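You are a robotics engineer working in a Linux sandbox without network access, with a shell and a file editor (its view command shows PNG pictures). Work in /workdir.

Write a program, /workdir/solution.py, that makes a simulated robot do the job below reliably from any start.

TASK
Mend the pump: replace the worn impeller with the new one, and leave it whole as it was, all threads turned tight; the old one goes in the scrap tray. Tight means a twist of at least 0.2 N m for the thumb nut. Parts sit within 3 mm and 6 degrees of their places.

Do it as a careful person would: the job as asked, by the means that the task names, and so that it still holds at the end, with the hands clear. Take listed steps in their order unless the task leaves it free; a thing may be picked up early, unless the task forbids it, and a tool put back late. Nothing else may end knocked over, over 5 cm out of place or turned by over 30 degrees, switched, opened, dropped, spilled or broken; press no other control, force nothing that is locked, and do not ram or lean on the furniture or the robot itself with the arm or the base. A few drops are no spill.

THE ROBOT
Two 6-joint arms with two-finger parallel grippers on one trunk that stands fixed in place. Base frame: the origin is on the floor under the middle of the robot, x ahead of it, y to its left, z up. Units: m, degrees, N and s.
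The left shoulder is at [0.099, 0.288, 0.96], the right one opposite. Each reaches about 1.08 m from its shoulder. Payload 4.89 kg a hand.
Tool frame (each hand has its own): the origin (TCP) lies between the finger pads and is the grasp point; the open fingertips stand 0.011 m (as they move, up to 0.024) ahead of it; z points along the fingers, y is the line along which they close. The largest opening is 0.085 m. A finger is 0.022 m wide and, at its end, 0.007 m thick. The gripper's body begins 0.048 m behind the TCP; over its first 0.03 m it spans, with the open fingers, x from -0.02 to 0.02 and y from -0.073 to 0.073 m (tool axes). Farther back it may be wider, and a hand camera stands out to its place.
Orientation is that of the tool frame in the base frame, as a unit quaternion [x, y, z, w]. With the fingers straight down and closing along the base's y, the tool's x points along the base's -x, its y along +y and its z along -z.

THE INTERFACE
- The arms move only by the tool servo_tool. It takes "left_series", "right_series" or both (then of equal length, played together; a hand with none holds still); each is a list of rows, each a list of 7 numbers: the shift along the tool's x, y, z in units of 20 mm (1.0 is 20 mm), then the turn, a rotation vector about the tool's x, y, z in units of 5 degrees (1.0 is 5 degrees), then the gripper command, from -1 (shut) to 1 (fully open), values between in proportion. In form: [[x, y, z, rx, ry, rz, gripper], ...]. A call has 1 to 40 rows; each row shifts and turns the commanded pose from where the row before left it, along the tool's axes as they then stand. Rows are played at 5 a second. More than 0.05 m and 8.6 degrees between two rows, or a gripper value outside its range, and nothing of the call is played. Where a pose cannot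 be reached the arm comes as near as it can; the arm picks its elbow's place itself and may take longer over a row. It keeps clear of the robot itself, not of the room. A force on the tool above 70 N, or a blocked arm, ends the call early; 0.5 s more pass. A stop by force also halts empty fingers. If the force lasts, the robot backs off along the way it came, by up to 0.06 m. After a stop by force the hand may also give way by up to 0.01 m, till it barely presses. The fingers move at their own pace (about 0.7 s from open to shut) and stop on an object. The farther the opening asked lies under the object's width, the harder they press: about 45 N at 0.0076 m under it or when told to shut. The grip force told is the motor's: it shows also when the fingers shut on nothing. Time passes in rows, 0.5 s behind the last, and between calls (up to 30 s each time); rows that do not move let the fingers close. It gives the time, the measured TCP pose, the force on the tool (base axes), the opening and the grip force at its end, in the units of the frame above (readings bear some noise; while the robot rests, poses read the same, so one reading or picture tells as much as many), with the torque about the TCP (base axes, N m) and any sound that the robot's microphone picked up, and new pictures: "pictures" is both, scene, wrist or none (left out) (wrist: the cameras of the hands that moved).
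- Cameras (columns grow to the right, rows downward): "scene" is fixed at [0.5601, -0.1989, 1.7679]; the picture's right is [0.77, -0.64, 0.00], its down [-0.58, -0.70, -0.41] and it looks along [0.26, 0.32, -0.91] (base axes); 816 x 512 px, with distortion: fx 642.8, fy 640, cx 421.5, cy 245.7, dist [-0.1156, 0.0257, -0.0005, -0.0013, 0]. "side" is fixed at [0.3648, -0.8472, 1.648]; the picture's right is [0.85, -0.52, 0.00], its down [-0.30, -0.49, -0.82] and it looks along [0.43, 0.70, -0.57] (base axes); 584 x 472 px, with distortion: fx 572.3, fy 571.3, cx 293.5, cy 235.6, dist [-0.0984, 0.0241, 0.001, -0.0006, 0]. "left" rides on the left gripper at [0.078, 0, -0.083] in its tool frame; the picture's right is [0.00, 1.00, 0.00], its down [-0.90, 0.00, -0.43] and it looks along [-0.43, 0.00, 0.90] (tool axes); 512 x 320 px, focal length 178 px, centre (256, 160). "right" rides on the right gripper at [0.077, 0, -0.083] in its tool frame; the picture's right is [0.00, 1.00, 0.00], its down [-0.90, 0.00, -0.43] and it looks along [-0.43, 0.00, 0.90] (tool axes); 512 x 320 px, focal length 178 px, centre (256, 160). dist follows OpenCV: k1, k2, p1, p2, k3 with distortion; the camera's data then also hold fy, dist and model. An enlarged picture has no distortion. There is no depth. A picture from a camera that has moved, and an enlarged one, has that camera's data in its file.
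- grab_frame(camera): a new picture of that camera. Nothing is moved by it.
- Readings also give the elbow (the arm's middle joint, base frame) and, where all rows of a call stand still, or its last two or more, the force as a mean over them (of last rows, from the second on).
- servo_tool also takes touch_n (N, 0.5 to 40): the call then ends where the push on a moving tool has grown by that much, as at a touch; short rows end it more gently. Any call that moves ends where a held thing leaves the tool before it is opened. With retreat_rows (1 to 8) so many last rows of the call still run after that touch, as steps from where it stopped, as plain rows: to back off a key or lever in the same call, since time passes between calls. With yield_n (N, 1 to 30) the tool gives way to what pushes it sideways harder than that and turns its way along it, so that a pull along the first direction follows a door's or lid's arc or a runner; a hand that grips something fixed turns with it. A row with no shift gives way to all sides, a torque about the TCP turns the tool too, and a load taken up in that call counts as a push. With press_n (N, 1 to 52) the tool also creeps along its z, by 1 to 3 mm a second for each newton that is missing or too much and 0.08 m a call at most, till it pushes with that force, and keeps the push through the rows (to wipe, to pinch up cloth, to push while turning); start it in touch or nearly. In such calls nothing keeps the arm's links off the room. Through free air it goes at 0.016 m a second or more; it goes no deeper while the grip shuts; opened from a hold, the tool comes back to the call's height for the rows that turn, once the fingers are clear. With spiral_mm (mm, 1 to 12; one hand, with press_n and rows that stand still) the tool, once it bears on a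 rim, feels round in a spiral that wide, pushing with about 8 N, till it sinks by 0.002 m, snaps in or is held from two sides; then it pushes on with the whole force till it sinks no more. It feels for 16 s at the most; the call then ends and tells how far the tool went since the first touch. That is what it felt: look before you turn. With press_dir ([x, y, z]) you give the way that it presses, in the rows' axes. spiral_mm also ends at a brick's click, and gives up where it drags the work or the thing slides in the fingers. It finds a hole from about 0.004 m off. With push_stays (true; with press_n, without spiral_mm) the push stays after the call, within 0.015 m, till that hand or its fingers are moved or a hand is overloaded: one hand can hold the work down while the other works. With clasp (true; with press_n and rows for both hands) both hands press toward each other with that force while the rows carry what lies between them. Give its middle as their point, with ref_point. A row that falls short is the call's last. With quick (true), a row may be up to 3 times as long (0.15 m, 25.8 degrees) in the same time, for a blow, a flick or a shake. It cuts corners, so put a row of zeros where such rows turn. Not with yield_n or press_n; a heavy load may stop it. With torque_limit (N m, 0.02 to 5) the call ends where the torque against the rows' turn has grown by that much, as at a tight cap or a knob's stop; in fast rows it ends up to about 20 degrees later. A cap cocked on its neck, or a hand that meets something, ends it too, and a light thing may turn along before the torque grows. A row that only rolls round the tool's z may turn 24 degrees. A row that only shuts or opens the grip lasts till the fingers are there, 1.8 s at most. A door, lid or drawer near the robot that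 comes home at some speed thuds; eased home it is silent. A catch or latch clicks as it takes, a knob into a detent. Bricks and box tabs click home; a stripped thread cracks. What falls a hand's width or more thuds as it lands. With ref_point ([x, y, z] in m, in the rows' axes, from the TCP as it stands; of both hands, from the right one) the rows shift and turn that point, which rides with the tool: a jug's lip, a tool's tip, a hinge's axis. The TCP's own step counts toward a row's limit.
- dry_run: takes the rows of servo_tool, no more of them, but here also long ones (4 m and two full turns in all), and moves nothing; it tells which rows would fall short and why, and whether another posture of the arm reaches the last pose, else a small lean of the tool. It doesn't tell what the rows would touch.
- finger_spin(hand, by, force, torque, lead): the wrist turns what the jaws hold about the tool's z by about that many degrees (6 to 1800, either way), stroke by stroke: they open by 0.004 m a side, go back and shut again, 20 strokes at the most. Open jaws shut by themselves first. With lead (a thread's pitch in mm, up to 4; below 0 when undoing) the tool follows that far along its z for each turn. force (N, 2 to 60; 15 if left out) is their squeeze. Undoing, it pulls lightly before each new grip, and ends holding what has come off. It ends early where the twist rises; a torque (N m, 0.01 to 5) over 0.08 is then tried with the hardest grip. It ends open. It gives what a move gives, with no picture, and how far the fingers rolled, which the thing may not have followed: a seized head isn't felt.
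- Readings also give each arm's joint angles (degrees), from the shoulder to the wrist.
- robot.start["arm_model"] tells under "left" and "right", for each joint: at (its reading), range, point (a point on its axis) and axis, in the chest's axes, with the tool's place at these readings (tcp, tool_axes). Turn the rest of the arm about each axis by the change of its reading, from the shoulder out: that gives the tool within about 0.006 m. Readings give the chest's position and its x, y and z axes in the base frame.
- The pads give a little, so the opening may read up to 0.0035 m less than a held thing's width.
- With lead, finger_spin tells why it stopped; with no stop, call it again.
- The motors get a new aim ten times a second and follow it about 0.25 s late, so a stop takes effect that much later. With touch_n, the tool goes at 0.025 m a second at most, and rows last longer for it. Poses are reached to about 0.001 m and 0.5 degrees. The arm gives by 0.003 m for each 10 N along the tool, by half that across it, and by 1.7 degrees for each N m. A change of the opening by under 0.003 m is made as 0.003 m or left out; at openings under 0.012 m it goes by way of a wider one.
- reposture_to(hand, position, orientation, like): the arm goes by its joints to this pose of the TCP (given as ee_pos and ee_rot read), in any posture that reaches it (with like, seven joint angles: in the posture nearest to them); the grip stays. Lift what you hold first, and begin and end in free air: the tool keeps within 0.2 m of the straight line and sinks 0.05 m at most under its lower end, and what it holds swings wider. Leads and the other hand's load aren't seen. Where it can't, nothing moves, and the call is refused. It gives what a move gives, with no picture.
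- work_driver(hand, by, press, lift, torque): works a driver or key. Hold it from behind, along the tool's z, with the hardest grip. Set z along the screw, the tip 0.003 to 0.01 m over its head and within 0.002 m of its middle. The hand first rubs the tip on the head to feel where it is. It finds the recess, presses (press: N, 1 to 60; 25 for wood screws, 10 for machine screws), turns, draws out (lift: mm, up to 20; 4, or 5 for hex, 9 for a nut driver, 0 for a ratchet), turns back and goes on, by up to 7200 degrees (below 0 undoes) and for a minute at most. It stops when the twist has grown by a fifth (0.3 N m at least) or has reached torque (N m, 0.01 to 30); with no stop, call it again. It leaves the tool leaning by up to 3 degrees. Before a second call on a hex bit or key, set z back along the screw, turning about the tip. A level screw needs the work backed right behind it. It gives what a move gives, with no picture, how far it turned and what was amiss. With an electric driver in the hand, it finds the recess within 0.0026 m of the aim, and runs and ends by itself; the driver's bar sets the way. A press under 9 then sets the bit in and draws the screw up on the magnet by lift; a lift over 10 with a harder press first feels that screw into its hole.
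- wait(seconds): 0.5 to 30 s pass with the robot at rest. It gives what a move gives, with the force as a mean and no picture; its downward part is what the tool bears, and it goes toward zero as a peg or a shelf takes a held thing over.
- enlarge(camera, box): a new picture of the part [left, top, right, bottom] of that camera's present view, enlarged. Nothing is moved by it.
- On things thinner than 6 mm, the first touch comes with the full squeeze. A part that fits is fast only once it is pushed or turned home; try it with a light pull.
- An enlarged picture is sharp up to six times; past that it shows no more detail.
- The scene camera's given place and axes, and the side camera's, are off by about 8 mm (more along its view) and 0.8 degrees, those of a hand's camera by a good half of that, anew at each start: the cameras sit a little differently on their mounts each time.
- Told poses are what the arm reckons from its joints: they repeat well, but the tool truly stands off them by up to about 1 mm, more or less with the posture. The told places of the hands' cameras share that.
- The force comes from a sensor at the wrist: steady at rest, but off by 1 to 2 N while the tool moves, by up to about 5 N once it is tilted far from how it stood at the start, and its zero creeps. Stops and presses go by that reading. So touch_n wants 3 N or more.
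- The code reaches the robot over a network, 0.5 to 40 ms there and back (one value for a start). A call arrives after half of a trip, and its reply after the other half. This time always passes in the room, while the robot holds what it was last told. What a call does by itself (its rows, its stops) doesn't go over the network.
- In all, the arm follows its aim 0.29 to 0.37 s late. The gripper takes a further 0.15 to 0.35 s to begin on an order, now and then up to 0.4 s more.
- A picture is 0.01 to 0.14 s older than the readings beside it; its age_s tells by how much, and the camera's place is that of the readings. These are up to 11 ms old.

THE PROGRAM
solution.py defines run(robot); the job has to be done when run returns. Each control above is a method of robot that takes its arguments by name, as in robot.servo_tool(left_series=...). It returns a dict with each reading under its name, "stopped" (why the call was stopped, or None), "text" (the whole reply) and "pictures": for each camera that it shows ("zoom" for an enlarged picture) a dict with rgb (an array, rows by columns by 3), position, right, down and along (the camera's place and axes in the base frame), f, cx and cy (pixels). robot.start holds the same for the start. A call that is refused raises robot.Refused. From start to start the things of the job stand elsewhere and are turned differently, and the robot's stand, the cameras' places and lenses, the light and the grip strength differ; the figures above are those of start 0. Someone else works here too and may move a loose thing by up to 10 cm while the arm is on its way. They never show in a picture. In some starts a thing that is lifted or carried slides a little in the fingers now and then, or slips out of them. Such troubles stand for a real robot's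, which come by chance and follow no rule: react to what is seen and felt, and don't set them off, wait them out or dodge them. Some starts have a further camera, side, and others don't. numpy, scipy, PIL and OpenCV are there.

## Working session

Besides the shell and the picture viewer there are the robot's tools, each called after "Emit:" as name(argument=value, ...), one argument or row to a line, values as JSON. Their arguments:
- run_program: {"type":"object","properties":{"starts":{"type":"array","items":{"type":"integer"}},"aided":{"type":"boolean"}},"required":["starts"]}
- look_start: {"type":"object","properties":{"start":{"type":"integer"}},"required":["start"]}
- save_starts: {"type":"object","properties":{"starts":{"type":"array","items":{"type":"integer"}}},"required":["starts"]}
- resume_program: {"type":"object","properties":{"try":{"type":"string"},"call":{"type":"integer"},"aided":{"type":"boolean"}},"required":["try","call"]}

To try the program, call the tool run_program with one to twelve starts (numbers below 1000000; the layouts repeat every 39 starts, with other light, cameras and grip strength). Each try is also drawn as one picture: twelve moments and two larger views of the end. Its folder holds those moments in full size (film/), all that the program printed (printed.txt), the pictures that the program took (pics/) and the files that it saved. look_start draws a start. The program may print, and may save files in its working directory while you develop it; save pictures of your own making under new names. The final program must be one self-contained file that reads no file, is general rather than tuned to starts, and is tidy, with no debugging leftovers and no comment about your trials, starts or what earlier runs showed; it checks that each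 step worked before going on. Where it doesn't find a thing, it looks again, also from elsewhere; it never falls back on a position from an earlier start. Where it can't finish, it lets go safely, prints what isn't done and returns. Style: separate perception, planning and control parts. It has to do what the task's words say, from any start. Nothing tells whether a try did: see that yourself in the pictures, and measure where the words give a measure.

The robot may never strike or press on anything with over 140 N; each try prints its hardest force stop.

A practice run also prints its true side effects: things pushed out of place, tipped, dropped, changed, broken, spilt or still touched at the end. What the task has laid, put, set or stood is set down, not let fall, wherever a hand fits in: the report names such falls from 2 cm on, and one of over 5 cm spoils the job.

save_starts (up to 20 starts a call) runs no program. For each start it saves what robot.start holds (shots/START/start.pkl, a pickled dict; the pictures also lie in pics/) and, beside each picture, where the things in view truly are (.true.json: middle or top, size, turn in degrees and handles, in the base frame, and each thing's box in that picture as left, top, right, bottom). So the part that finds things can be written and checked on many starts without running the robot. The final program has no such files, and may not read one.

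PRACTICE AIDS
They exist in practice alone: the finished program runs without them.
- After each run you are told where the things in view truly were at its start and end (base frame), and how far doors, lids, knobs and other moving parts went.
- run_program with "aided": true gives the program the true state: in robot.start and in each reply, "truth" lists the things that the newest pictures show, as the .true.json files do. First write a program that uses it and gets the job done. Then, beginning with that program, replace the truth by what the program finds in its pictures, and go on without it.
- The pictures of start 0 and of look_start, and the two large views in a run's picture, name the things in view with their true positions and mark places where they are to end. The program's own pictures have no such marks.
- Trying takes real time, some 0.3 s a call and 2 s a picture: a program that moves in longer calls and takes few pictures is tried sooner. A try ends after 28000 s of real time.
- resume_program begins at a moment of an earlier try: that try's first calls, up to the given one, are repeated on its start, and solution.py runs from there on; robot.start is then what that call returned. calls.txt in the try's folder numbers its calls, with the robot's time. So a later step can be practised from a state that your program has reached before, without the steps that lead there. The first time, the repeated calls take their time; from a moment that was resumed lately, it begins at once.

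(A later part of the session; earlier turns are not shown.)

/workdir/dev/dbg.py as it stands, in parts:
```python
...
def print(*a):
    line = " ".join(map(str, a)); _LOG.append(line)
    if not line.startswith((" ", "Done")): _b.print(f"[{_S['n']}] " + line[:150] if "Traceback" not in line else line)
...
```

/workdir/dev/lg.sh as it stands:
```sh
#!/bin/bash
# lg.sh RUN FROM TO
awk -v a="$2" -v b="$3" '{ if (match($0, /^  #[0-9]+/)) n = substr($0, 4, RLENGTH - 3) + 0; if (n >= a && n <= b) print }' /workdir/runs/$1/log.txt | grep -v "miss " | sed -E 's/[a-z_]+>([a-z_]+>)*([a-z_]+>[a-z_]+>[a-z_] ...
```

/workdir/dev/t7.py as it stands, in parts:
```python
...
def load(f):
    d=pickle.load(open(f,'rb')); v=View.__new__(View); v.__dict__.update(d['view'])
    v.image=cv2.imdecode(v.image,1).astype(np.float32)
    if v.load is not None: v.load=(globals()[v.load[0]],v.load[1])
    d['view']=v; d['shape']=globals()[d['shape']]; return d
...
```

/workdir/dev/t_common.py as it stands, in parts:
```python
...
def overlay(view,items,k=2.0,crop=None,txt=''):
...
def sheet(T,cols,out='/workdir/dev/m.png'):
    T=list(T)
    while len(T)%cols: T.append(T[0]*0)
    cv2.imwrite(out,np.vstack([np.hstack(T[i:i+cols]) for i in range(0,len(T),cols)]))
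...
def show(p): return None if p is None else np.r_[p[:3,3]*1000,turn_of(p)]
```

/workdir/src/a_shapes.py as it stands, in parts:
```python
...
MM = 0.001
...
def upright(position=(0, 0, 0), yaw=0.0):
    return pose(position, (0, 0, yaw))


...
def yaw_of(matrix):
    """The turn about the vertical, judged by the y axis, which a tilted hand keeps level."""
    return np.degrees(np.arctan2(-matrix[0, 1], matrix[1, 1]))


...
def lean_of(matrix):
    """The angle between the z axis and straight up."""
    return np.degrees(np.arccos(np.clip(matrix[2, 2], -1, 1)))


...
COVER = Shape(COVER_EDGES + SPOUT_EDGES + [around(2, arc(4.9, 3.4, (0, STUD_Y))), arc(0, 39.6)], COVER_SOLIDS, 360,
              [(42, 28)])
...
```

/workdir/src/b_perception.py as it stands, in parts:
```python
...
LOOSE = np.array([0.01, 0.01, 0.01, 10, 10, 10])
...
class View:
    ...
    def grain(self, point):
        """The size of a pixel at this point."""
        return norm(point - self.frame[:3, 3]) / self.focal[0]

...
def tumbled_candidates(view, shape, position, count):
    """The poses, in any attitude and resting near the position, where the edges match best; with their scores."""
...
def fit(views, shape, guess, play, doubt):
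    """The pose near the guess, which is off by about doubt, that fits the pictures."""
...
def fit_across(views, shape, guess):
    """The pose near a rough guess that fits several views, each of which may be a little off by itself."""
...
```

```bash
cd /workdir && cat dev/t15.py dev/t7.py dev/t_common.py dev/edit.py; dev/lg.sh 017_start42 130 165; ls runs/017_start42 | head -30
```

```text
from t7 import *
import collections
T=[]
for run in sys.argv[1:]:
    G=collections.defaultdict(list)
    for f in sorted(glob.glob(f'/workdir/runs/{run.split(":")[0]}/v*tumbled*.pkl')): G[os.path.basename(f)[:4]].append(load(f))
    for k,ds in G.items():
        if ':' in run and k[1:] not in run.split(':')[1].split(','): continue
        views=[d['view'] for d in ds]; sh=ds[0]['shape']; t=time.time()
        p=next(find_tumbled(views,sh,ds[0]["more"][0],lambda p:True),None); r=ds[0]['result']
        sc=[round(float(fit([v],sh,p,LOOSE/5,2*MM).share),2) for v in views] if p is not None else None
        print(run,k,len(views),'was',None if r is None else (apply(r,sh.middle)*1000,round(lean_of(r))),'now',None if p is None else (apply(p,sh.middle)*1000,round(lean_of(p))),sc,round(time.time()-t,1))
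        T+=[overlay(v,[(sh,p)],1,txt=f'{run} {k} {sc}') for v in views]
sheet(T[:24],4)
from t_common import *
def load(f):
    d=pickle.load(open(f,'rb')); v=View.__new__(View); v.__dict__.update(d['view'])
    v.image=cv2.imdecode(v.image,1).astype(np.float32)
    if v.load is not None: v.load=(globals()[v.load[0]],v.load[1])
    d['view']=v; d['shape']=globals()[d['shape']]; return d
if __name__=='__main__':
    T=[]
    for s in (2,4,12):
        d=load(glob.glob(f'/workdir/runs/011_start{s}/v008_*.pkl')[0]); print(s,show(d['guess']))
        best=None
        for rise in (0,10,-10,20,-20,30,-30,40,-40):
            t=time.time(); p=find(d['view'],WHOLE_PUMP,raised(d['guess'],rise*MM),0.05,180,UNSURE_HEIGHT+[0,0,0,.7,.7,0],count=2)
            print('  ',rise,show(p),p is not None and round(match(d['view'],WHOLE_PUMP,p,2.5).share,2),round(time.time()-t,1))
            if best is None: best=p
        T.append(cv2.resize(overlay(d['view'],[(WHOLE_PUMP,best)],1.5),(800,500)))
    d=load('/workdir/runs/011_start14/v136_019_held_COVER.pkl'); t=time.time()
    p=find_in_fingers(d['view'],COVER,d['guess']); print(np.r_[(p-d['guess'])[:3,3]*1000,turn_of(p@inv(d['guess']))],match(d['view'],COVER,p,2.5).share,time.time()-t)
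    T.append(cv2.resize(overlay(d['view'],[(COVER,p)],1.5),(800,500)))
    sheet(T,2)
import pickle,json,time,glob,sys,os
src=''.join(open(f).read() for f in sorted(glob.glob('/workdir/src/[a-z]_*.py')))
exec(compile(src,'src','exec'))
np.set_printoptions(precision=2,suppress=True,linewidth=200)
def overlay(view,items,k=2.0,crop=None,txt=''):
    im=cv2.resize(np.clip(view.image,0,255).astype('u1')[:,:,::-1],None,fx=k,fy=k,interpolation=cv2.INTER_CUBIC)
    for shape,place in items:
        if place is None: continue
        w=apply(place,shape.points); seen=view.sees(w)&~hidden_by_solids(shape.solids,shape.points,apply(inv(place),view.frame[:3,3]))
        for (u,v),s in zip((view.project(w)+.5)*k-.5,seen):
            if abs(u)<1e4 and abs(v)<1e4: cv2.circle(im,(int(u*16),int(v*16)),14,(0,255,0) if s else (255,0,255),-1,cv2.LINE_AA,4)
    if crop is not None:
        u,v=(view.project(crop[0])*k).astype(int); h=crop[1]; im=np.pad(im,((h,h),(h,h),(0,0)))[v:v+2*h,u:u+2*h].copy()
    cv2.putText(im,txt,(3,16),0,0.55,(255,255,0),2)
    return im
def sheet(T,cols,out='/workdir/dev/m.png'):
    T=list(T)
    while len(T)%cols: T.append(T[0]*0)
    cv2.imwrite(out,np.vstack([np.hstack(T[i:i+cols]) for i in range(0,len(T),cols)]))
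def truth(s,cam='scene'):
    j=json.load(open(f'/workdir/shots/{s}/pics/000_{cam}.true.json')); L=j if isinstance(j,list) else j['things']
    return {t['name']:t for t in L}
def show(p): return None if p is None else np.r_[p[:3,3]*1000,turn_of(p)]
def sub(path, old, new):
    s=open(path).read(); assert s.count(old)==1,(path,old,s.count(old)); open(path,'w').write(s.replace(old,new))
A='/workdir/src/a_shapes.py'; P='/workdir/src/b_perception.py'; L='/workdir/src/c_planning.py'; C='/workdir/src/d_control.py'; J='/workdir/src/e_job.py'
  #130 t266 l 4r  p[835.  259.1 873.8] yaw-0.1 lean179.9 j7 2 gap58.4 F[0.1 0.4 0.2] Tz0.020 reach_down>settle>move
  #131 t268 l 7r {'touch_n': 5.0} p[835.5 258.8 847.4] yaw-0.1 lean179.9 j7 2 gap58.4 F[0.  0.3 0. ] Tz-0.010 grasp>reach_down>feel
  #132 enlarge {'camera': 'left', 'box': [129, 120, 373, 273]} take>grasp>view
    grasp COVER [-0.2 -0.3  0.9 -0.1  0.1  0. ] share 0.61
  #133 t270 l 1r  p[835.5 258.8 847.5] yaw-0.2 lean179.9 j7 2 gap42.0 F[0.1 0.3 0. ] Tz0.000 grasp>shut_on>set_fingers
  #134 t272 l 5r {'touch_n': 15} p[835.3 259.  871.2] yaw-0.2 lean179.9 j7 2 gap42.0 F[ 0.2  0.4 -1.3] Tz-0.010 grasp>lift>feel
  #135 t273 l 2r  p[835.3 258.7 884.9] yaw-0.2 lean179.9 j7 2 gap42.0 F[ 0.1  0.2 -0.9] Tz0.000 set_down>travel>move
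  #136 t276 l 9r  p[772.1 488.3 885. ] yaw-0.1 lean179.9 j7 -16 gap42.0 F[ 0.5 -0.5 -0.7] Tz0.000 set_down>travel>move
  #137 t277 l 3r  p[771.9 488.3 839.8] yaw-0.2 lean179.9 j7 -16 gap42.0 F[ 0.   0.1 -0.7] Tz0.010 set_down>travel>move
  #138 t278 l 1r  p[771.9 488.3 839.9] yaw-0.2 lean179.9 j7 -16 gap62.4 F[ 0.   0.2 -0.2] Tz0.010 set_down>release>set_fingers
Setback: the cover was let go for the test.
  #139 t279 l 1r  p[771.9 488.3 839.9] yaw-0.2 lean179.9 j7 -16 gap71.6 F[ 0.2  0.4 -0.1] Tz0.010 recover>set_fingers
  #140 t280 l 3r  p[771.7 488.3 870.7] yaw-0.2 lean179.8 j7 -16 gap71.6 F[ 0.   0.  -0.2] Tz-0.010 recover>back_off>move
Looking for the cover.
  #141 t282 l 4r  p[771.4 488.3 935. ] yaw16.6 lean179.7 j7 0 gap71.6 F[ 0.1  0.  -0.7] Tz0.000 sightings>travel>move
  #142 grab_frame {'camera': 'left'} seek>sightings>view
      truth pump cover [0.762, 0.488, 0.75] yaw -85.0 tilt 0 foot [0.725, 0.775]
      truth thumb nut [0.746, 0.42, 0.733] yaw -53.0 tilt 0 foot [0.725, 0.742]
      truth worn impeller [0.835, 0.26, 0.791] yaw -90.0 tilt 0 foot [0.777, 0.805]
  #143 enlarge {'camera': 'left', 'box': [96, 34, 411, 231]} seek>sightings>view
    find COVER guess [771.6 488.4 725.4   0.    0.   -0. ] -> [768.8 488.9 724.9   0.   -0.    5.1] share 0.71 (1.7s)
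  #144 t285 l 1r  p[771.4 488.4 934.9] yaw16.4 lean179.7 j7 0 gap85.3 F[ 0.1  0.3 -0.2] Tz0.000 seek>inspect>set_fingers
  #145 t287 l 7r  p[768.6 488.7 803.6] yaw56.3 lean179.7 j7 40 gap85.3 F[ 0.1  0.1 -0.3] Tz0.000 inspect>travel>move
  #146 enlarge {'camera': 'left', 'box': [127, 83, 379, 240]} seek>inspect>view
      truth hose clamps box [1.205, 0.55, 0.75] yaw -78.0 tilt 0 foot [0.725, 0.775]
  #147 t290 l 12r  p[768.4 488.7 803.7] yaw-23.5 lean179.8 j7 -40 gap85.3 F[ 0.3  0.  -0.5] Tz0.000 inspect>travel>move
  #148 enlarge {'camera': 'left', 'box': [137, 102, 376, 251]} seek>inspect>view
    tumbled COVER 2 places -> None share [0, 0] (11.9s)
    find COVER guess [835.7 259.6 796.4   0.   -0.   -0.1] -> None share 0.00 (1.2s)
    tumbled COVER 14 places -> (([768.9, 489.1, 749.3]), 'lean', 0, [-0.0, 0.0, 1.0]) share [0.79] (6.9s)
  #149 t313 l 12r  p[768.4 488.8 802.7] yaw56.2 lean180.0 j7 40 gap85.3 F[ 0.  -0.2 -0.5] Tz0.000 inspect>travel>move
  #150 enlarge {'camera': 'left', 'box': [127, 83, 379, 240]} seek>inspect>view
  #151 t316 l 11r  p[768.4 488.8 802.7] yaw-23.5 lean180.0 j7 -40 gap85.3 F[0. 0. 0.] Tz0.010 inspect>travel>move
  #152 enlarge {'camera': 'left', 'box': [137, 102, 376, 251]} seek>inspect>view
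    tumbled COVER 2 places -> None share [0, 0] (12.8s)
  #153 t330 l 3r  p[767.9 488.6 867.7] yaw-23.5 lean180.0 j7 -40 gap85.3 F[ 0.2 -0.1 -0.4] Tz0.000 rest>travel>move
  #154 t332 l 10r  p[ 479.8  519.4 1039.6] yaw31.4 lean179.9 j7 0 gap85.3 F[ 0.1  0.4 -0.3] Tz0.010 rest>travel>move
  #155 grab_frame {'camera': 'scene'} sightings>spot_from_afar>view
    find COVER guess [771.6 488.4 725.4   0.    0.   -0. ] -> [768.7 490.  724.1  -0.    0.    4.9] share 0.76 (5.2s)
  #156 grab_frame {'camera': 'side'} sightings>spot_from_afar>view
    find COVER guess [771.6 488.4 725.4   0.    0.   -0. ] -> [767.8 490.1 724.9  -0.    0.    5.2] share 0.68 (4.6s)
  #157 t345 l 11r  p[768.7 490.1 804.2] yaw56.5 lean179.7 j7 40 gap85.3 F[0.2 0.5 0.1] Tz-0.020 inspect>travel>move
  #158 enlarge {'camera': 'left', 'box': [127, 82, 379, 239]} seek>inspect>view
  #159 t348 l 12r  p[768.4 490.2 803.9] yaw-23.5 lean179.7 j7 -40 gap85.3 F[ 0.2 -0.2 -0.2] Tz-0.010 inspect>travel>move
  #160 enlarge {'camera': 'left', 'box': [137, 102, 375, 251]} seek>inspect>view
    tumbled COVER 2 places -> None share [0, 0] (12.2s)
  #161 t364 l 12r  p[768.2 490.6 804.2] yaw56.5 lean179.7 j7 40 gap85.3 F[ 0.2  0.5 -0.2] Tz0.000 inspect>travel>move
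  #162 enlarge {'camera': 'left', 'box': [127, 81, 380, 238]} seek>inspect>view
  #163 t367 l 12r  p[768.2 490.7 804.3] yaw-23.5 lean179.9 j7 -40 gap85.3 F[ 0.2  0.2 -0.2] Tz0.000 inspect>travel>move
  #164 enlarge {'camera': 'left', 'box': [137, 101, 374, 250]} seek>inspect>view
    tumbled COVER 2 places -> None share [0, 0] (13.0s)
  #165 t381 l 3r  p[767.7 490.6 868. ] yaw-23.5 lean179.8 j7 -40 gap85.3 F[ 0.4  0.2 -0.4] Tz-0.030 sightings>travel>move
calls.txt
film
film.png
log.txt
o006_001_WHOLE_PUMP.jpg
o006_002_WHOLE_PUMP.jpg
o008_003_WHOLE_PUMP.jpg
o008_004_WHOLE_PUMP.jpg
o015_005_WHOLE_PUMP.jpg
o015_006_WHOLE_PUMP.jpg
o017_007_WHOLE_PUMP.jpg
o017_008_WHOLE_PUMP.jpg
o019_009_WHOLE_PUMP.jpg
o019_010_WHOLE_PUMP.jpg
o021_011_WHOLE_PUMP.jpg
o021_012_WHOLE_PUMP.jpg
o023_013_WHOLE_PUMP.jpg
o023_014_WHOLE_PUMP.jpg
o026_015_WHOLE_PUMP.jpg
o026_016_WHOLE_PUMP.jpg
o026_017_WHOLE_PUMP.jpg
o026_018_WHOLE_PUMP.jpg
o026_019_NEW_IMPELLER.jpg
o026_020_TRAY.jpg
o030_021_NUT.jpg
o071_022_heldNUT.jpg
o076_023_NUT.jpg
o079_024_NUT.jpg
o120_025_heldNUT.jpg
o125_026_NUT.jpg
```

```bash
cd /workdir && cat > dev/t17.py <<'E'
from t7 import *
ds=[load(f) for f in sorted(glob.glob('/workdir/runs/017_start42/v148*tumbled*.pkl'))]
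views=[d['view'] for d in ds]
g=upright((0.7688,0.4889,0.7254),5.1)
T=[]
f=fit_across(views,COVER,g); print(show(f.place),f.share,f.evidence)
for v in views:
    e=fit([v],COVER,g,LOOSE/5,2*MM); print(show(e.place),e.share, v.size, v.grain(g[:3,3]))
    T.append(overlay(v,[(COVER,e.place)],1.5))
sheet([cv2.resize(t,(900,560)) for t in T],2)
for v in views:
  for pos in ds[0]['more'][0]:
    print(pos,[(round(float(s),2),round(lean_of(p)),round(yaw_of(p))) for s,p in tumbled_candidates(v,COVER,pos,8)])
E
cd dev && python3 t17.py
```

```text
[768.6  488.86 725.84  -0.04  -0.16   5.18] 0.7781474639320365 639.0
[768.43 488.66 725.92  -0.08   0.01   5.19] 0.7960526315789473 [512 320] 0.0004979190248838312
[768.57 488.98 725.9    0.04  -0.06   5.22] 0.75 [512 320] 0.0004718053592277794
[768.83 488.99 724.9    0.03  -0.01   5.28] 0.7908309455587392 [512 320] 0.0010487432793518559
[0.77 0.49 0.73] [(4.48, 75, -15), (4.31, 90, 0), (4.28, 75, -165), (4.25, 90, 0), (4.22, 90, -180), (4.22, 60, 180), (4.21, 60, 8), (4.17, 75, 15)]
[0.77 0.49 0.75] [(4.31, 60, -172), (4.27, 60, -164), (4.23, 60, 27), (4.22, 105, -157), (4.13, 60, -153), (4.13, 90, -171), (4.09, 75, 163), (4.05, 105, -152)]
[0.77 0.49 0.73] [(4.09, 120, 76), (3.96, 120, -159), (3.9, 90, -69), (3.87, 90, 111), (3.79, 120, -171), (3.79, 135, -166), (3.77, 135, 14), (3.75, 120, 9)]
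[0.77 0.49 0.75] [(3.41, 105, 172), (3.18, 135, 111), (3.12, 150, 1), (3.09, 90, -171), (3.05, 135, -42), (3.05, 60, -134), (3.02, 150, 54), (3.01, 120, -135)]
[0.77 0.49 0.73] [(5.36, 105, 92), (5.16, 0, 0), (5.15, 105, -74), (5.11, 105, -88), (5.02, 105, 58), (5.01, 105, 106), (4.9, 105, -66), (4.85, 90, 129)]
[0.77 0.49 0.75] [(5.13, 90, -34), (5.07, 90, 146), (5.0, 90, -34), (5.0, 90, -34), (4.94, 90, -34), (4.93, 90, -34), (4.9, 90, -34), (4.86, 90, 146)]
```

View /workdir/dev/m.png

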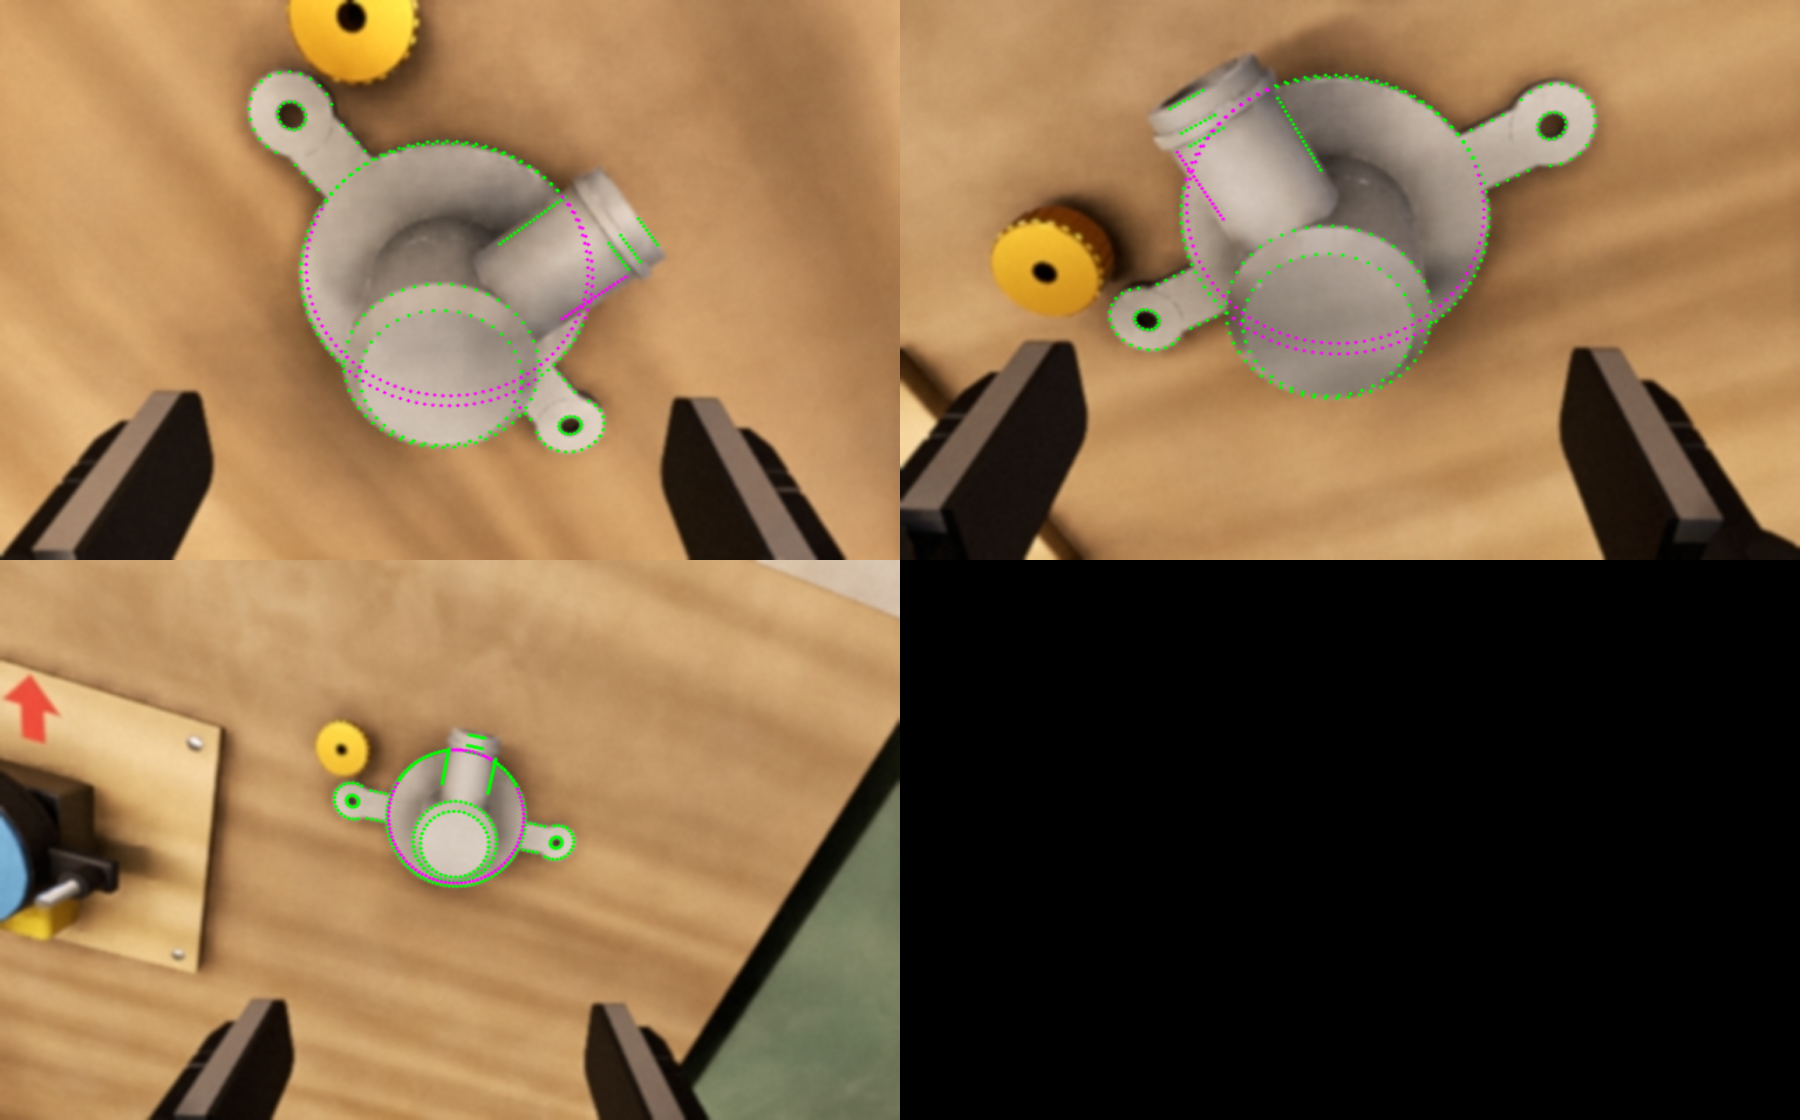

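```bash
cd /workdir && for r in runs/011* runs/012* runs/013* runs/014* runs/015* runs/016*; do [ -f $r/log.txt ] && { echo "== $r"; grep -n -E "^Setback|lies tilted|Giving" $r/log.txt | cut -d: -f2- | uniq -c | head -8; }; done
```

```text
== runs/013_start39
== runs/013_start40
      1 Setback: the second nut slipped out of the fingers.
      1 Setback: the fingers did not get hold of the second nut.
      7 Setback: the second nut is not between the fingers.
      1 Giving up, as there were too many setbacks. Not done: screw down the second nut; screw down the first nut; tighten both nuts.
== runs/013_start44
      2 Setback: the second nut slipped out of the fingers.
== runs/013_start49
== runs/013_start54
      1 Setback: the second nut slipped out of the fingers.
== runs/013_start55
      1 Setback: the second nut slipped out of the fingers.
      1 Setback: the fingers did not get hold of the second nut.
      6 Setback: the second nut is not between the fingers.
      1 Giving up, as there were too many setbacks. Not done: screw down the second nut; screw down the first nut; tighten both nuts.
== runs/013_start57
      1 Setback: the first nut slipped out of the fingers.
      1 Setback: the fingers did not get hold of the first nut.
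      8 Setback: the first nut does not get snug.
      1 Giving up, as there were too many setbacks. Not done: screw down the first nut; tighten both nuts.
== runs/013_start79
      3 Setback: something is in the way of the cover.
      1 Giving up, as there is no free place on the bench. Not done: take off the cover; take off the inlet plate; put the worn impeller in the scrap tray; fit the new impeller; fit the inlet plate; fit the cover; start the first nut; screw down the second nut; screw down the first nut; tighten both nuts.
== runs/013_start8
      1 Setback: the first nut slipped out of the fingers.
== runs/013_start84
      1 Setback: the cover slipped out of the fingers.
== runs/013_start89
      1 Setback: the cover slipped out of the fingers.
      6 Setback: the second nut does not get tight.
== runs/013_start94
== runs/016_start40
== runs/016_start55
      2 Setback: the new impeller slipped out of the fingers.
      1 The new impeller lies tilted by 132 degrees.
== runs/016_start57
      1 Setback: the inlet plate slipped out of the fingers.
      1 Setback: the second nut slipped out of the fingers.
== runs/016_start79
```

```bash
cd /workdir && for r in runs/017*; do echo "== $r"; cat $r/printed.txt | cut -c1-130 | head -70; done
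```

```text
== runs/017_start41
[71] Setback: the first nut was let go for the test.
[73] Looking for the first nut.
[143] Setback: the second nut was let go for the test.
[145] Looking for the second nut.
[153] The second nut lies tilted by 42 degrees.
[164] Setback: the second nut slipped out of the fingers.
[166] Looking for the second nut.
[186] Setback: the second nut slipped out of the fingers.
[188] Looking for the second nut.
[268] Setback: the worn impeller was let go for the test.
[270] Looking for the worn impeller.
[333] Setback: the worn impeller is not to be found.
[334] Looking for the worn impeller.
[396] Setback: the worn impeller is not to be found.
[397] Looking for the worn impeller.
[459] Setback: the worn impeller is not to be found.
[460] Looking for the worn impeller.
[527] Setback: the new impeller was let go for the test.
[529] Looking for the new impeller.
[574] Setback: the inlet plate was let go for the test.
[576] Looking for the inlet plate.
[613] Setback: the inlet plate is not to be found.
[615] Looking for the inlet plate.
[652] Setback: the inlet plate is not to be found.
[654] Looking for the inlet plate.
[662] The inlet plate lies tilted by 151 degrees.
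[678] Looking for the inlet plate.
[684] The inlet plate lies tilted by 180 degrees.
[698] Looking for the inlet plate.
[704] The inlet plate lies tilted by 179 degrees.
[718] Looking for the inlet plate.
[724] The inlet plate lies tilted by 179 degrees.
[738] Looking for the inlet plate.
[744] The inlet plate lies tilted by 179 degrees.
[756] Setback: the inlet plate slipped out of the fingers.
[758] Looking for the inlet plate.
[761] Setback: the left hand did not get where it should.
[763] Looking for the inlet plate.
[765] Setback: the left hand did not get where it should.
[767] Looking for the inlet plate.
[769] Setback: the left hand did not get where it should.
[771] Looking for the inlet plate.
[773] Setback: the left hand did not get where it should.
[773] Giving up, as there were too many setbacks. Not done: fit the inlet plate; fit the cover; make sure of the inlet plate; star
[776] sim 1617.8 real 2294 calls 776
== runs/017_start42
[138] Setback: the cover was let go for the test.
[140] Looking for the cover.
[200] Setback: the cover is not to be found.
[201] Looking for the cover.
[261] Setback: the cover is not to be found.
[262] Looking for the cover.
[326] Setback: the cover is not to be found.
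[327] Looking for the cover.
[387] Setback: the cover is not to be found.
[388] Looking for the cover.
[448] Setback: the cover is not to be found.
[449] Looking for the cover.
[509] Setback: the cover is not to be found.
[510] Looking for the cover.
[570] Setback: the cover is not to be found.
[570] Giving up, as there were too many setbacks. Not done: take off the cover; take off the inlet plate; put the worn impeller in
[573] sim 2137.0 real 3496 calls 573
== runs/017_start43
[71] Setback: the first nut was let go for the test.
[73] Looking for the first nut.
[82] The first nut lies tilted by 179 degrees.
[99] Looking for the first nut.
[102] Setback: the left hand did not get where it should.
[103] Looking for the first nut.
[105] Setback: the left hand did not get where it should.
[106] Looking for the first nut.
[108] Setback: the left hand did not get where it should.
[109] Looking for the first nut.
[111] Setback: the left hand did not get where it should.
[112] Looking for the first nut.
[118] The first nut lies tilted by 89 degrees.
[134] Looking for the first nut.
[140] The first nut lies tilted by 43 degrees.
[238] Setback: the inlet plate was let go for the test.
[240] Looking for the inlet plate.
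[249] The inlet plate lies tilted by 178 degrees.
[264] Looking for the inlet plate.
[270] The inlet plate lies tilted by 180 degrees.
[284] Looking for the inlet plate.
[297] The inlet plate lies tilted by 179 degrees.
[312] Looking for the inlet plate.
[318] The inlet plate lies tilted by 175 degrees.
[325] Setback: the inlet plate is not seen between the fingers.
[326] Looking for the inlet plate.
[334] The inlet plate lies tilted by 176 degrees.
[349] Looking for the inlet plate.
[389] Setback: the worn impeller was let go for the test.
[391] Looking for the worn impeller.
[424] Setback: the new impeller is not seen between the fingers.
[426] Looking for the new impeller.
[447] Setback: the new impeller was let go for the test.
[449] Looking for the new impeller.
[510] Setback: the cover was let go for the test.
[512] Looking for the cover.
[564] Setback: the cover is not to be found.
[565] Looking for the cover.
[617] Setback: the cover is not to be found.
[618] Looking for the cover.
[675] Setback: the cover is not to be found.
[676] Looking for the cover.
[728] Setback: the cover is not to be found.
[729] Looking for the cover.
[787] Setback: no good grip on the cover was found.
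[835] Setback: no good grip on the cover was found.
[883] Setback: no good grip on the cover was found.
[883] Giving up, as there were too many setbacks. Not done: fit the cover; make sure of the inlet plate; start the first nut; scre
[886] sim 2206.6 real 3224 calls 886
== runs/017_start45
[156] Setback: the inlet plate was let go for the test.
[158] Looking for the inlet plate.
[201] Setback: the worn impeller was let go for the test.
[203] Looking for the worn impeller.
[243] Setback: the new impeller was let go for the test.
[245] Looking for the new impeller.
[326] Setback: the cover was let go for the test.
[328] Looking for the cover.
[362] Setback: the cover is not to be found.
[364] Looking for the cover.
[397] Setback: the cover is not to be found.
[399] Looking for the cover.
[432] Setback: the cover is not to be found.
[434] Looking for the cover.
[467] Setback: the cover is not to be found.
[469] Looking for the cover.
[502] Setback: the cover is not to be found.
[504] Looking for the cover.
[537] Setback: the cover is not to be found.
[539] Looking for the cover.
[572] Setback: the cover is not to be found.
[572] Giving up, as there were too many setbacks. Not done: fit the cover; make sure of the inlet plate; start the first nut; scre
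[574] sim 1733.3 real 2804 calls 574
== runs/017_start46
[137] Setback: the cover was let go for the test.
[139] Looking for the cover.
[184] Setback: the worn impeller was let go for the test.
[186] Looking for the worn impeller.
[196] The worn impeller lies tilted by 16 degrees.
[220] Setback: the worn impeller is not seen between the fingers.
[222] Looking for the worn impeller.
[266] Setback: the new impeller was let go for the test.
[268] Looking for the new impeller.
[308] Setback: the inlet plate was let go for the test.
[310] Looking for the inlet plate.
[330] The inlet plate lies tilted by 151 degrees.
[335] Setback: the inlet plate is not reached, as the fingers met something.
[336] Looking for the inlet plate.
[339] Setback: the left hand did not get where it should.
[340] Looking for the inlet plate.
[359] The inlet plate lies tilted by 150 degrees.
[364] Setback: the inlet plate is not reached, as the fingers met something.
[365] Looking for the inlet plate.
[368] Setback: the left hand did not get where it should.
[369] Looking for the inlet plate.
[387] The inlet plate lies tilted by 150 degrees.
[392] Setback: the inlet plate is not reached, as the fingers met something.
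[393] Looking for the inlet plate.
[418] The inlet plate lies tilted by 150 degrees.
[423] Setback: the inlet plate is not reached, as the fingers met something.
[424] Looking for the inlet plate.
[427] Setback: the left hand did not get where it should.
[427] Giving up, as there were too many setbacks. Not done: fit the inlet plate; fit the cover; make sure of the inlet plate; star
[429] sim 872.2 real 1292 calls 429
== runs/017_start47
[71] Setback: the first nut was let go for the test.
[73] Looking for the first nut.
[89] Setback: the first nut is not reached, as the fingers met something.
[91] Looking for the first nut.
[237] Setback: the worn impeller was let go for the test.
[239] Looking for the worn impeller.
[302] Setback: the worn impeller is not to be found.
[303] Looking for the worn impeller.
[365] Setback: the worn impeller is not to be found.
[366] Looking for the worn impeller.
[428] Setback: the worn impeller is not to be found.
[429] Looking for the worn impeller.
[477] Setback: the new impeller was let go for the test.
[479] Looking for the new impeller.
[487] The new impeller lies tilted by 175 degrees.
[503] Looking for the new impeller.
[516] The new impeller lies tilted by 128 degrees.
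[527] Setback: the new impeller is not felt between the fingers.
[529] Looking for the new impeller.
[538] The new impeller lies tilted by 129 degrees.
[549] Setback: the new impeller is not felt between the fingers.
[551] Looking for the new impeller.
[560] The new impeller lies tilted by 129 degrees.
[572] Setback: the left hand did not get where it should.
[575] Setback: the left hand did not get where it should.
[578] Setback: the left hand did not get where it should.
[581] Setback: the left hand did not get where it should.
[584] Setback: the left hand did not get where it should.
[584] Giving up, as there were too many setbacks. Not done: fit the new impeller; fit the inlet plate; fit the cover; make sure of
[594] sim 1296.2 real 1958 calls 594
```

```bash
cd /workdir && dev/lg.sh 017_start41 262 335 200 | grep -v -E "^  #[0-9]+ t" ; echo; dev/lg.sh 017_start41 460 500 200 | grep -v -E "^  #[0-9]+ t"
```

```text
  #266 enlarge {'camera': 'right', 'box': [164, 89, 348, 204]} approach>sight>view
      truth worn impeller [0.855, -0.277, 0.823] yaw -174.0 tilt 0 foot [0.809, 0.837]
      truth seal grease jar [1.205, -0.48, 0.75] yaw -90.0 tilt 0 foot [0.725, 0.775]
    find TRAY guess [ 855.3 -277.6  724.9    0.     0.   -89.8] -> [ 854.5 -280.7  725.     0.    -0.   -90. ] share 0.92 (0.4s)
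Setback: the worn impeller was let go for the test.
Looking for the worn impeller.
  #273 grab_frame {'camera': 'right'} seek>sightings>view
      truth worn impeller [0.864, -0.281, 0.743] yaw -167.0 tilt 0 foot [0.729, 0.757]
  #274 enlarge {'camera': 'right', 'box': [128, 46, 383, 205]} seek>sightings>view
    find WORN_IMPELLER guess [ 871.7 -280.3  724.9   -0.    -0.   -90.2] -> [ 865.1 -282.5  726.1   -0.    -0.   -83.1] share 0.68 (1.1s)
  #277 enlarge {'camera': 'right', 'box': [177, 117, 337, 217]} seek>inspect>view
  #279 enlarge {'camera': 'right', 'box': [177, 116, 337, 216]} seek>inspect>view
    tumbled WORN_IMPELLER 2 places -> None share [0, 0] (3.5s)
    find WORN_IMPELLER guess [835.3 159.7 776.7   0.    0.    0.2] -> None share 0.00 (0.1s)
    tumbled WORN_IMPELLER 32 places -> None share [0] (5.7s)
  #282 grab_frame {'camera': 'scene'} sightings>spot_from_afar>view
    find WORN_IMPELLER guess [ 871.7 -280.3  724.9   -0.    -0.   -90.2] -> [ 868.2 -282.6  725.7    0.    -0.   -76.8] share 0.74 (3.7s)
  #283 grab_frame {'camera': 'side'} sightings>spot_from_afar>view
    find WORN_IMPELLER guess [ 871.7 -280.3  724.9   -0.    -0.   -90.2] -> [ 869.8 -281.6  725.4   -0.    -0.   -76.7] share 0.64 (2.4s)
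  #285 enlarge {'camera': 'right', 'box': [177, 117, 336, 216]} seek>inspect>view
  #287 enlarge {'camera': 'right', 'box': [177, 115, 337, 216]} seek>inspect>view
    tumbled WORN_IMPELLER 2 places -> None share [0, 0] (3.3s)
  #289 enlarge {'camera': 'right', 'box': [177, 117, 336, 216]} seek>inspect>view
  #291 enlarge {'camera': 'right', 'box': [177, 116, 337, 216]} seek>inspect>view
    tumbled WORN_IMPELLER 2 places -> None share [0, 0] (3.3s)
  #294 grab_frame {'camera': 'right'} seek>sightings>view
  #295 enlarge {'camera': 'right', 'box': [128, 45, 383, 205]} seek>sightings>view
    find WORN_IMPELLER guess [ 871.7 -280.3  724.9   -0.    -0.   -90.2] -> [ 865.9 -286.6  725.2   -0.    -0.   -76.3] share 0.71 (1.0s)
  #297 enlarge {'camera': 'right', 'box': [177, 115, 336, 215]} seek>inspect>view
  #299 enlarge {'camera': 'right', 'box': [176, 117, 336, 216]} seek>inspect>view
    tumbled WORN_IMPELLER 2 places -> None share [0, 0] (3.7s)
    find WORN_IMPELLER guess [835.3 159.7 776.7   0.    0.    0.2] -> None share 0.00 (0.2s)
    tumbled WORN_IMPELLER 32 places -> None share [0] (4.8s)
  #302 grab_frame {'camera': 'right'} seek>sightings>view
  #303 enlarge {'camera': 'right', 'box': [128, 46, 382, 205]} seek>sightings>view
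    find WORN_IMPELLER guess [ 871.7 -280.3  724.9   -0.    -0.   -90.2] -> [ 862.7 -280.2  725.6    0.    -0.   -73.6] share 0.73 (1.0s)
  #305 enlarge {'camera': 'right', 'box': [176, 116, 334, 215]} seek>inspect>view
  #307 enlarge {'camera': 'right', 'box': [177, 116, 336, 216]} seek>inspect>view
    tumbled WORN_IMPELLER 2 places -> None share [0, 0] (3.2s)
    find WORN_IMPELLER guess [835.3 159.7 776.7   0.    0.    0.2] -> None share 0.00 (0.1s)
    tumbled WORN_IMPELLER 29 places -> None share [0] (4.3s)
  #310 grab_frame {'camera': 'right'} seek>sightings>view
  #311 enlarge {'camera': 'right', 'box': [128, 46, 384, 206]} seek>sightings>view
    find WORN_IMPELLER guess [ 871.7 -280.3  724.9   -0.    -0.   -90.2] -> [ 863.6 -282.7  727.3   -0.    -0.   -76.2] share 0.76 (1.1s)
  #313 enlarge {'camera': 'right', 'box': [176, 117, 336, 216]} seek>inspect>view
  #315 enlarge {'camera': 'right', 'box': [176, 117, 337, 218]} seek>inspect>view
    tumbled WORN_IMPELLER 2 places -> None share [0, 0] (3.7s)
    find WORN_IMPELLER guess [835.3 159.7 776.7   0.    0.    0.2] -> None share 0.00 (0.1s)
    tumbled WORN_IMPELLER 31 places -> None share [0] (5.0s)
  #319 grab_frame {'camera': 'left'} seek>sightings>view
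  #320 enlarge {'camera': 'left', 'box': [126, 53, 381, 212]} seek>sightings>view
    find WORN_IMPELLER guess [ 871.7 -280.3  724.9   -0.    -0.   -90.2] -> [ 866.8 -285.6  726.2    0.    -0.   -76.2] share 0.67 (0.7s)
  #323 enlarge {'camera': 'right', 'box': [177, 117, 336, 216]} seek>inspect>view
  #325 enlarge {'camera': 'right', 'box': [177, 116, 337, 216]} seek>inspect>view
    tumbled WORN_IMPELLER 2 places -> None share [0, 0] (3.2s)
    find WORN_IMPELLER guess [835.3 159.7 776.7   0.    0.    0.2] -> None share 0.00 (0.2s)
    tumbled WORN_IMPELLER 44 places -> None share [0] (8.0s)
  #328 grab_frame {'camera': 'right'} seek>sightings>view
      truth tee rail [0.805, -0.855, 0.75] yaw -90.0 tilt 0 foot [0.725, 0.775]
  #329 enlarge {'camera': 'right', 'box': [127, 45, 383, 205]} seek>sightings>view
    find WORN_IMPELLER guess [ 871.7 -280.3  724.9   -0.    -0.   -90.2] -> [ 863.6 -279.1  725.4   -0.    -0.   -75.9] share 0.72 (0.9s)
  #331 enlarge {'camera': 'right', 'box': [177, 116, 337, 216]} seek>inspect>view
  #333 enlarge {'camera': 'right', 'box': [176, 117, 336, 217]} seek>inspect>view
    tumbled WORN_IMPELLER 2 places -> None share [0, 0] (3.8s)
    find WORN_IMPELLER guess [835.3 159.7 776.7   0.    0.    0.2] -> None share 0.00 (0.1s)
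    tumbled WORN_IMPELLER 27 places -> None share [0] (3.9s)
Setback: the worn impeller is not to be found.
Looking for the worn impeller.

Looking for the worn impeller.
  #463 grab_frame {'camera': 'right'} seek>sightings>view
  #464 enlarge {'camera': 'right', 'box': [128, 45, 383, 205]} seek>sightings>view
    find WORN_IMPELLER guess [ 871.7 -280.3  724.9   -0.    -0.   -90.2] -> [ 865.  -282.3  726.1   -0.    -0.   -76. ] share 0.69 (1.2s)
  #466 enlarge {'camera': 'right', 'box': [176, 117, 335, 216]} seek>inspect>view
  #468 enlarge {'camera': 'right', 'box': [176, 117, 336, 217]} seek>inspect>view
    tumbled WORN_IMPELLER 2 places -> None share [0, 0] (3.6s)
    find WORN_IMPELLER guess [835.3 159.7 776.7   0.    0.    0.2] -> None share 0.00 (0.1s)
    tumbled WORN_IMPELLER 32 places -> None share [0] (5.8s)
  #471 grab_frame {'camera': 'scene'} sightings>spot_from_afar>view
    find WORN_IMPELLER guess [ 871.7 -280.3  724.9   -0.    -0.   -90.2] -> [ 868.2 -282.6  725.6    0.    -0.   -77.2] share 0.73 (3.7s)
  #472 grab_frame {'camera': 'side'} sightings>spot_from_afar>view
    find WORN_IMPELLER guess [ 871.7 -280.3  724.9   -0.    -0.   -90.2] -> [ 869.9 -281.7  725.4   -0.    -0.   -75.8] share 0.65 (2.3s)
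  #474 enlarge {'camera': 'right', 'box': [174, 118, 334, 218]} seek>inspect>view
  #476 enlarge {'camera': 'right', 'box': [176, 117, 336, 217]} seek>inspect>view
    tumbled WORN_IMPELLER 2 places -> None share [0, 0] (3.1s)
  #478 enlarge {'camera': 'right', 'box': [176, 116, 335, 216]} seek>inspect>view
  #480 enlarge {'camera': 'right', 'box': [176, 117, 336, 217]} seek>inspect>view
    tumbled WORN_IMPELLER 2 places -> None share [0, 0] (3.7s)
  #483 grab_frame {'camera': 'right'} seek>sightings>view
  #484 enlarge {'camera': 'right', 'box': [128, 46, 384, 205]} seek>sightings>view
    find WORN_IMPELLER guess [ 871.7 -280.3  724.9   -0.    -0.   -90.2] -> [ 865.6 -286.3  725.2    0.    -0.   -78.8] share 0.69 (1.1s)
  #486 enlarge {'camera': 'right', 'box': [177, 116, 337, 216]} seek>inspect>view
  #488 enlarge {'camera': 'right', 'box': [176, 115, 336, 216]} seek>inspect>view
    tumbled WORN_IMPELLER 2 places -> None share [0, 0] (3.2s)
    find WORN_IMPELLER guess [835.3 159.7 776.7   0.    0.    0.2] -> None share 0.00 (0.2s)
    tumbled WORN_IMPELLER 32 places -> None share [0] (4.8s)
  #491 grab_frame {'camera': 'right'} seek>sightings>view
  #492 enlarge {'camera': 'right', 'box': [128, 45, 383, 205]} seek>sightings>view
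    find WORN_IMPELLER guess [ 871.7 -280.3  724.9   -0.    -0.   -90.2] -> [ 862.4 -280.1  726.    -0.    -0.   -78.3] share 0.68 (1.0s)
  #494 enlarge {'camera': 'right', 'box': [176, 117, 335, 216]} seek>inspect>view
  #496 enlarge {'camera': 'right', 'box': [177, 117, 337, 217]} seek>inspect>view
    tumbled WORN_IMPELLER 2 places -> (([ 864.2, -282.2,  743.3]), 'lean', 0, [0.0, 0.0, 1.0]) share [0.77, 0.88] (4.0s)
  #500 enlarge {'camera': 'right', 'box': [199, 113, 313, 184]} approach>sight>view
    find WORN_IMPELLER guess [ 864.2 -282.2  729.3    0.     0.    13.2] -> [ 864.  -282.1  729.3   -0.    -0.    13.5] share 0.85 (0.2s)
```

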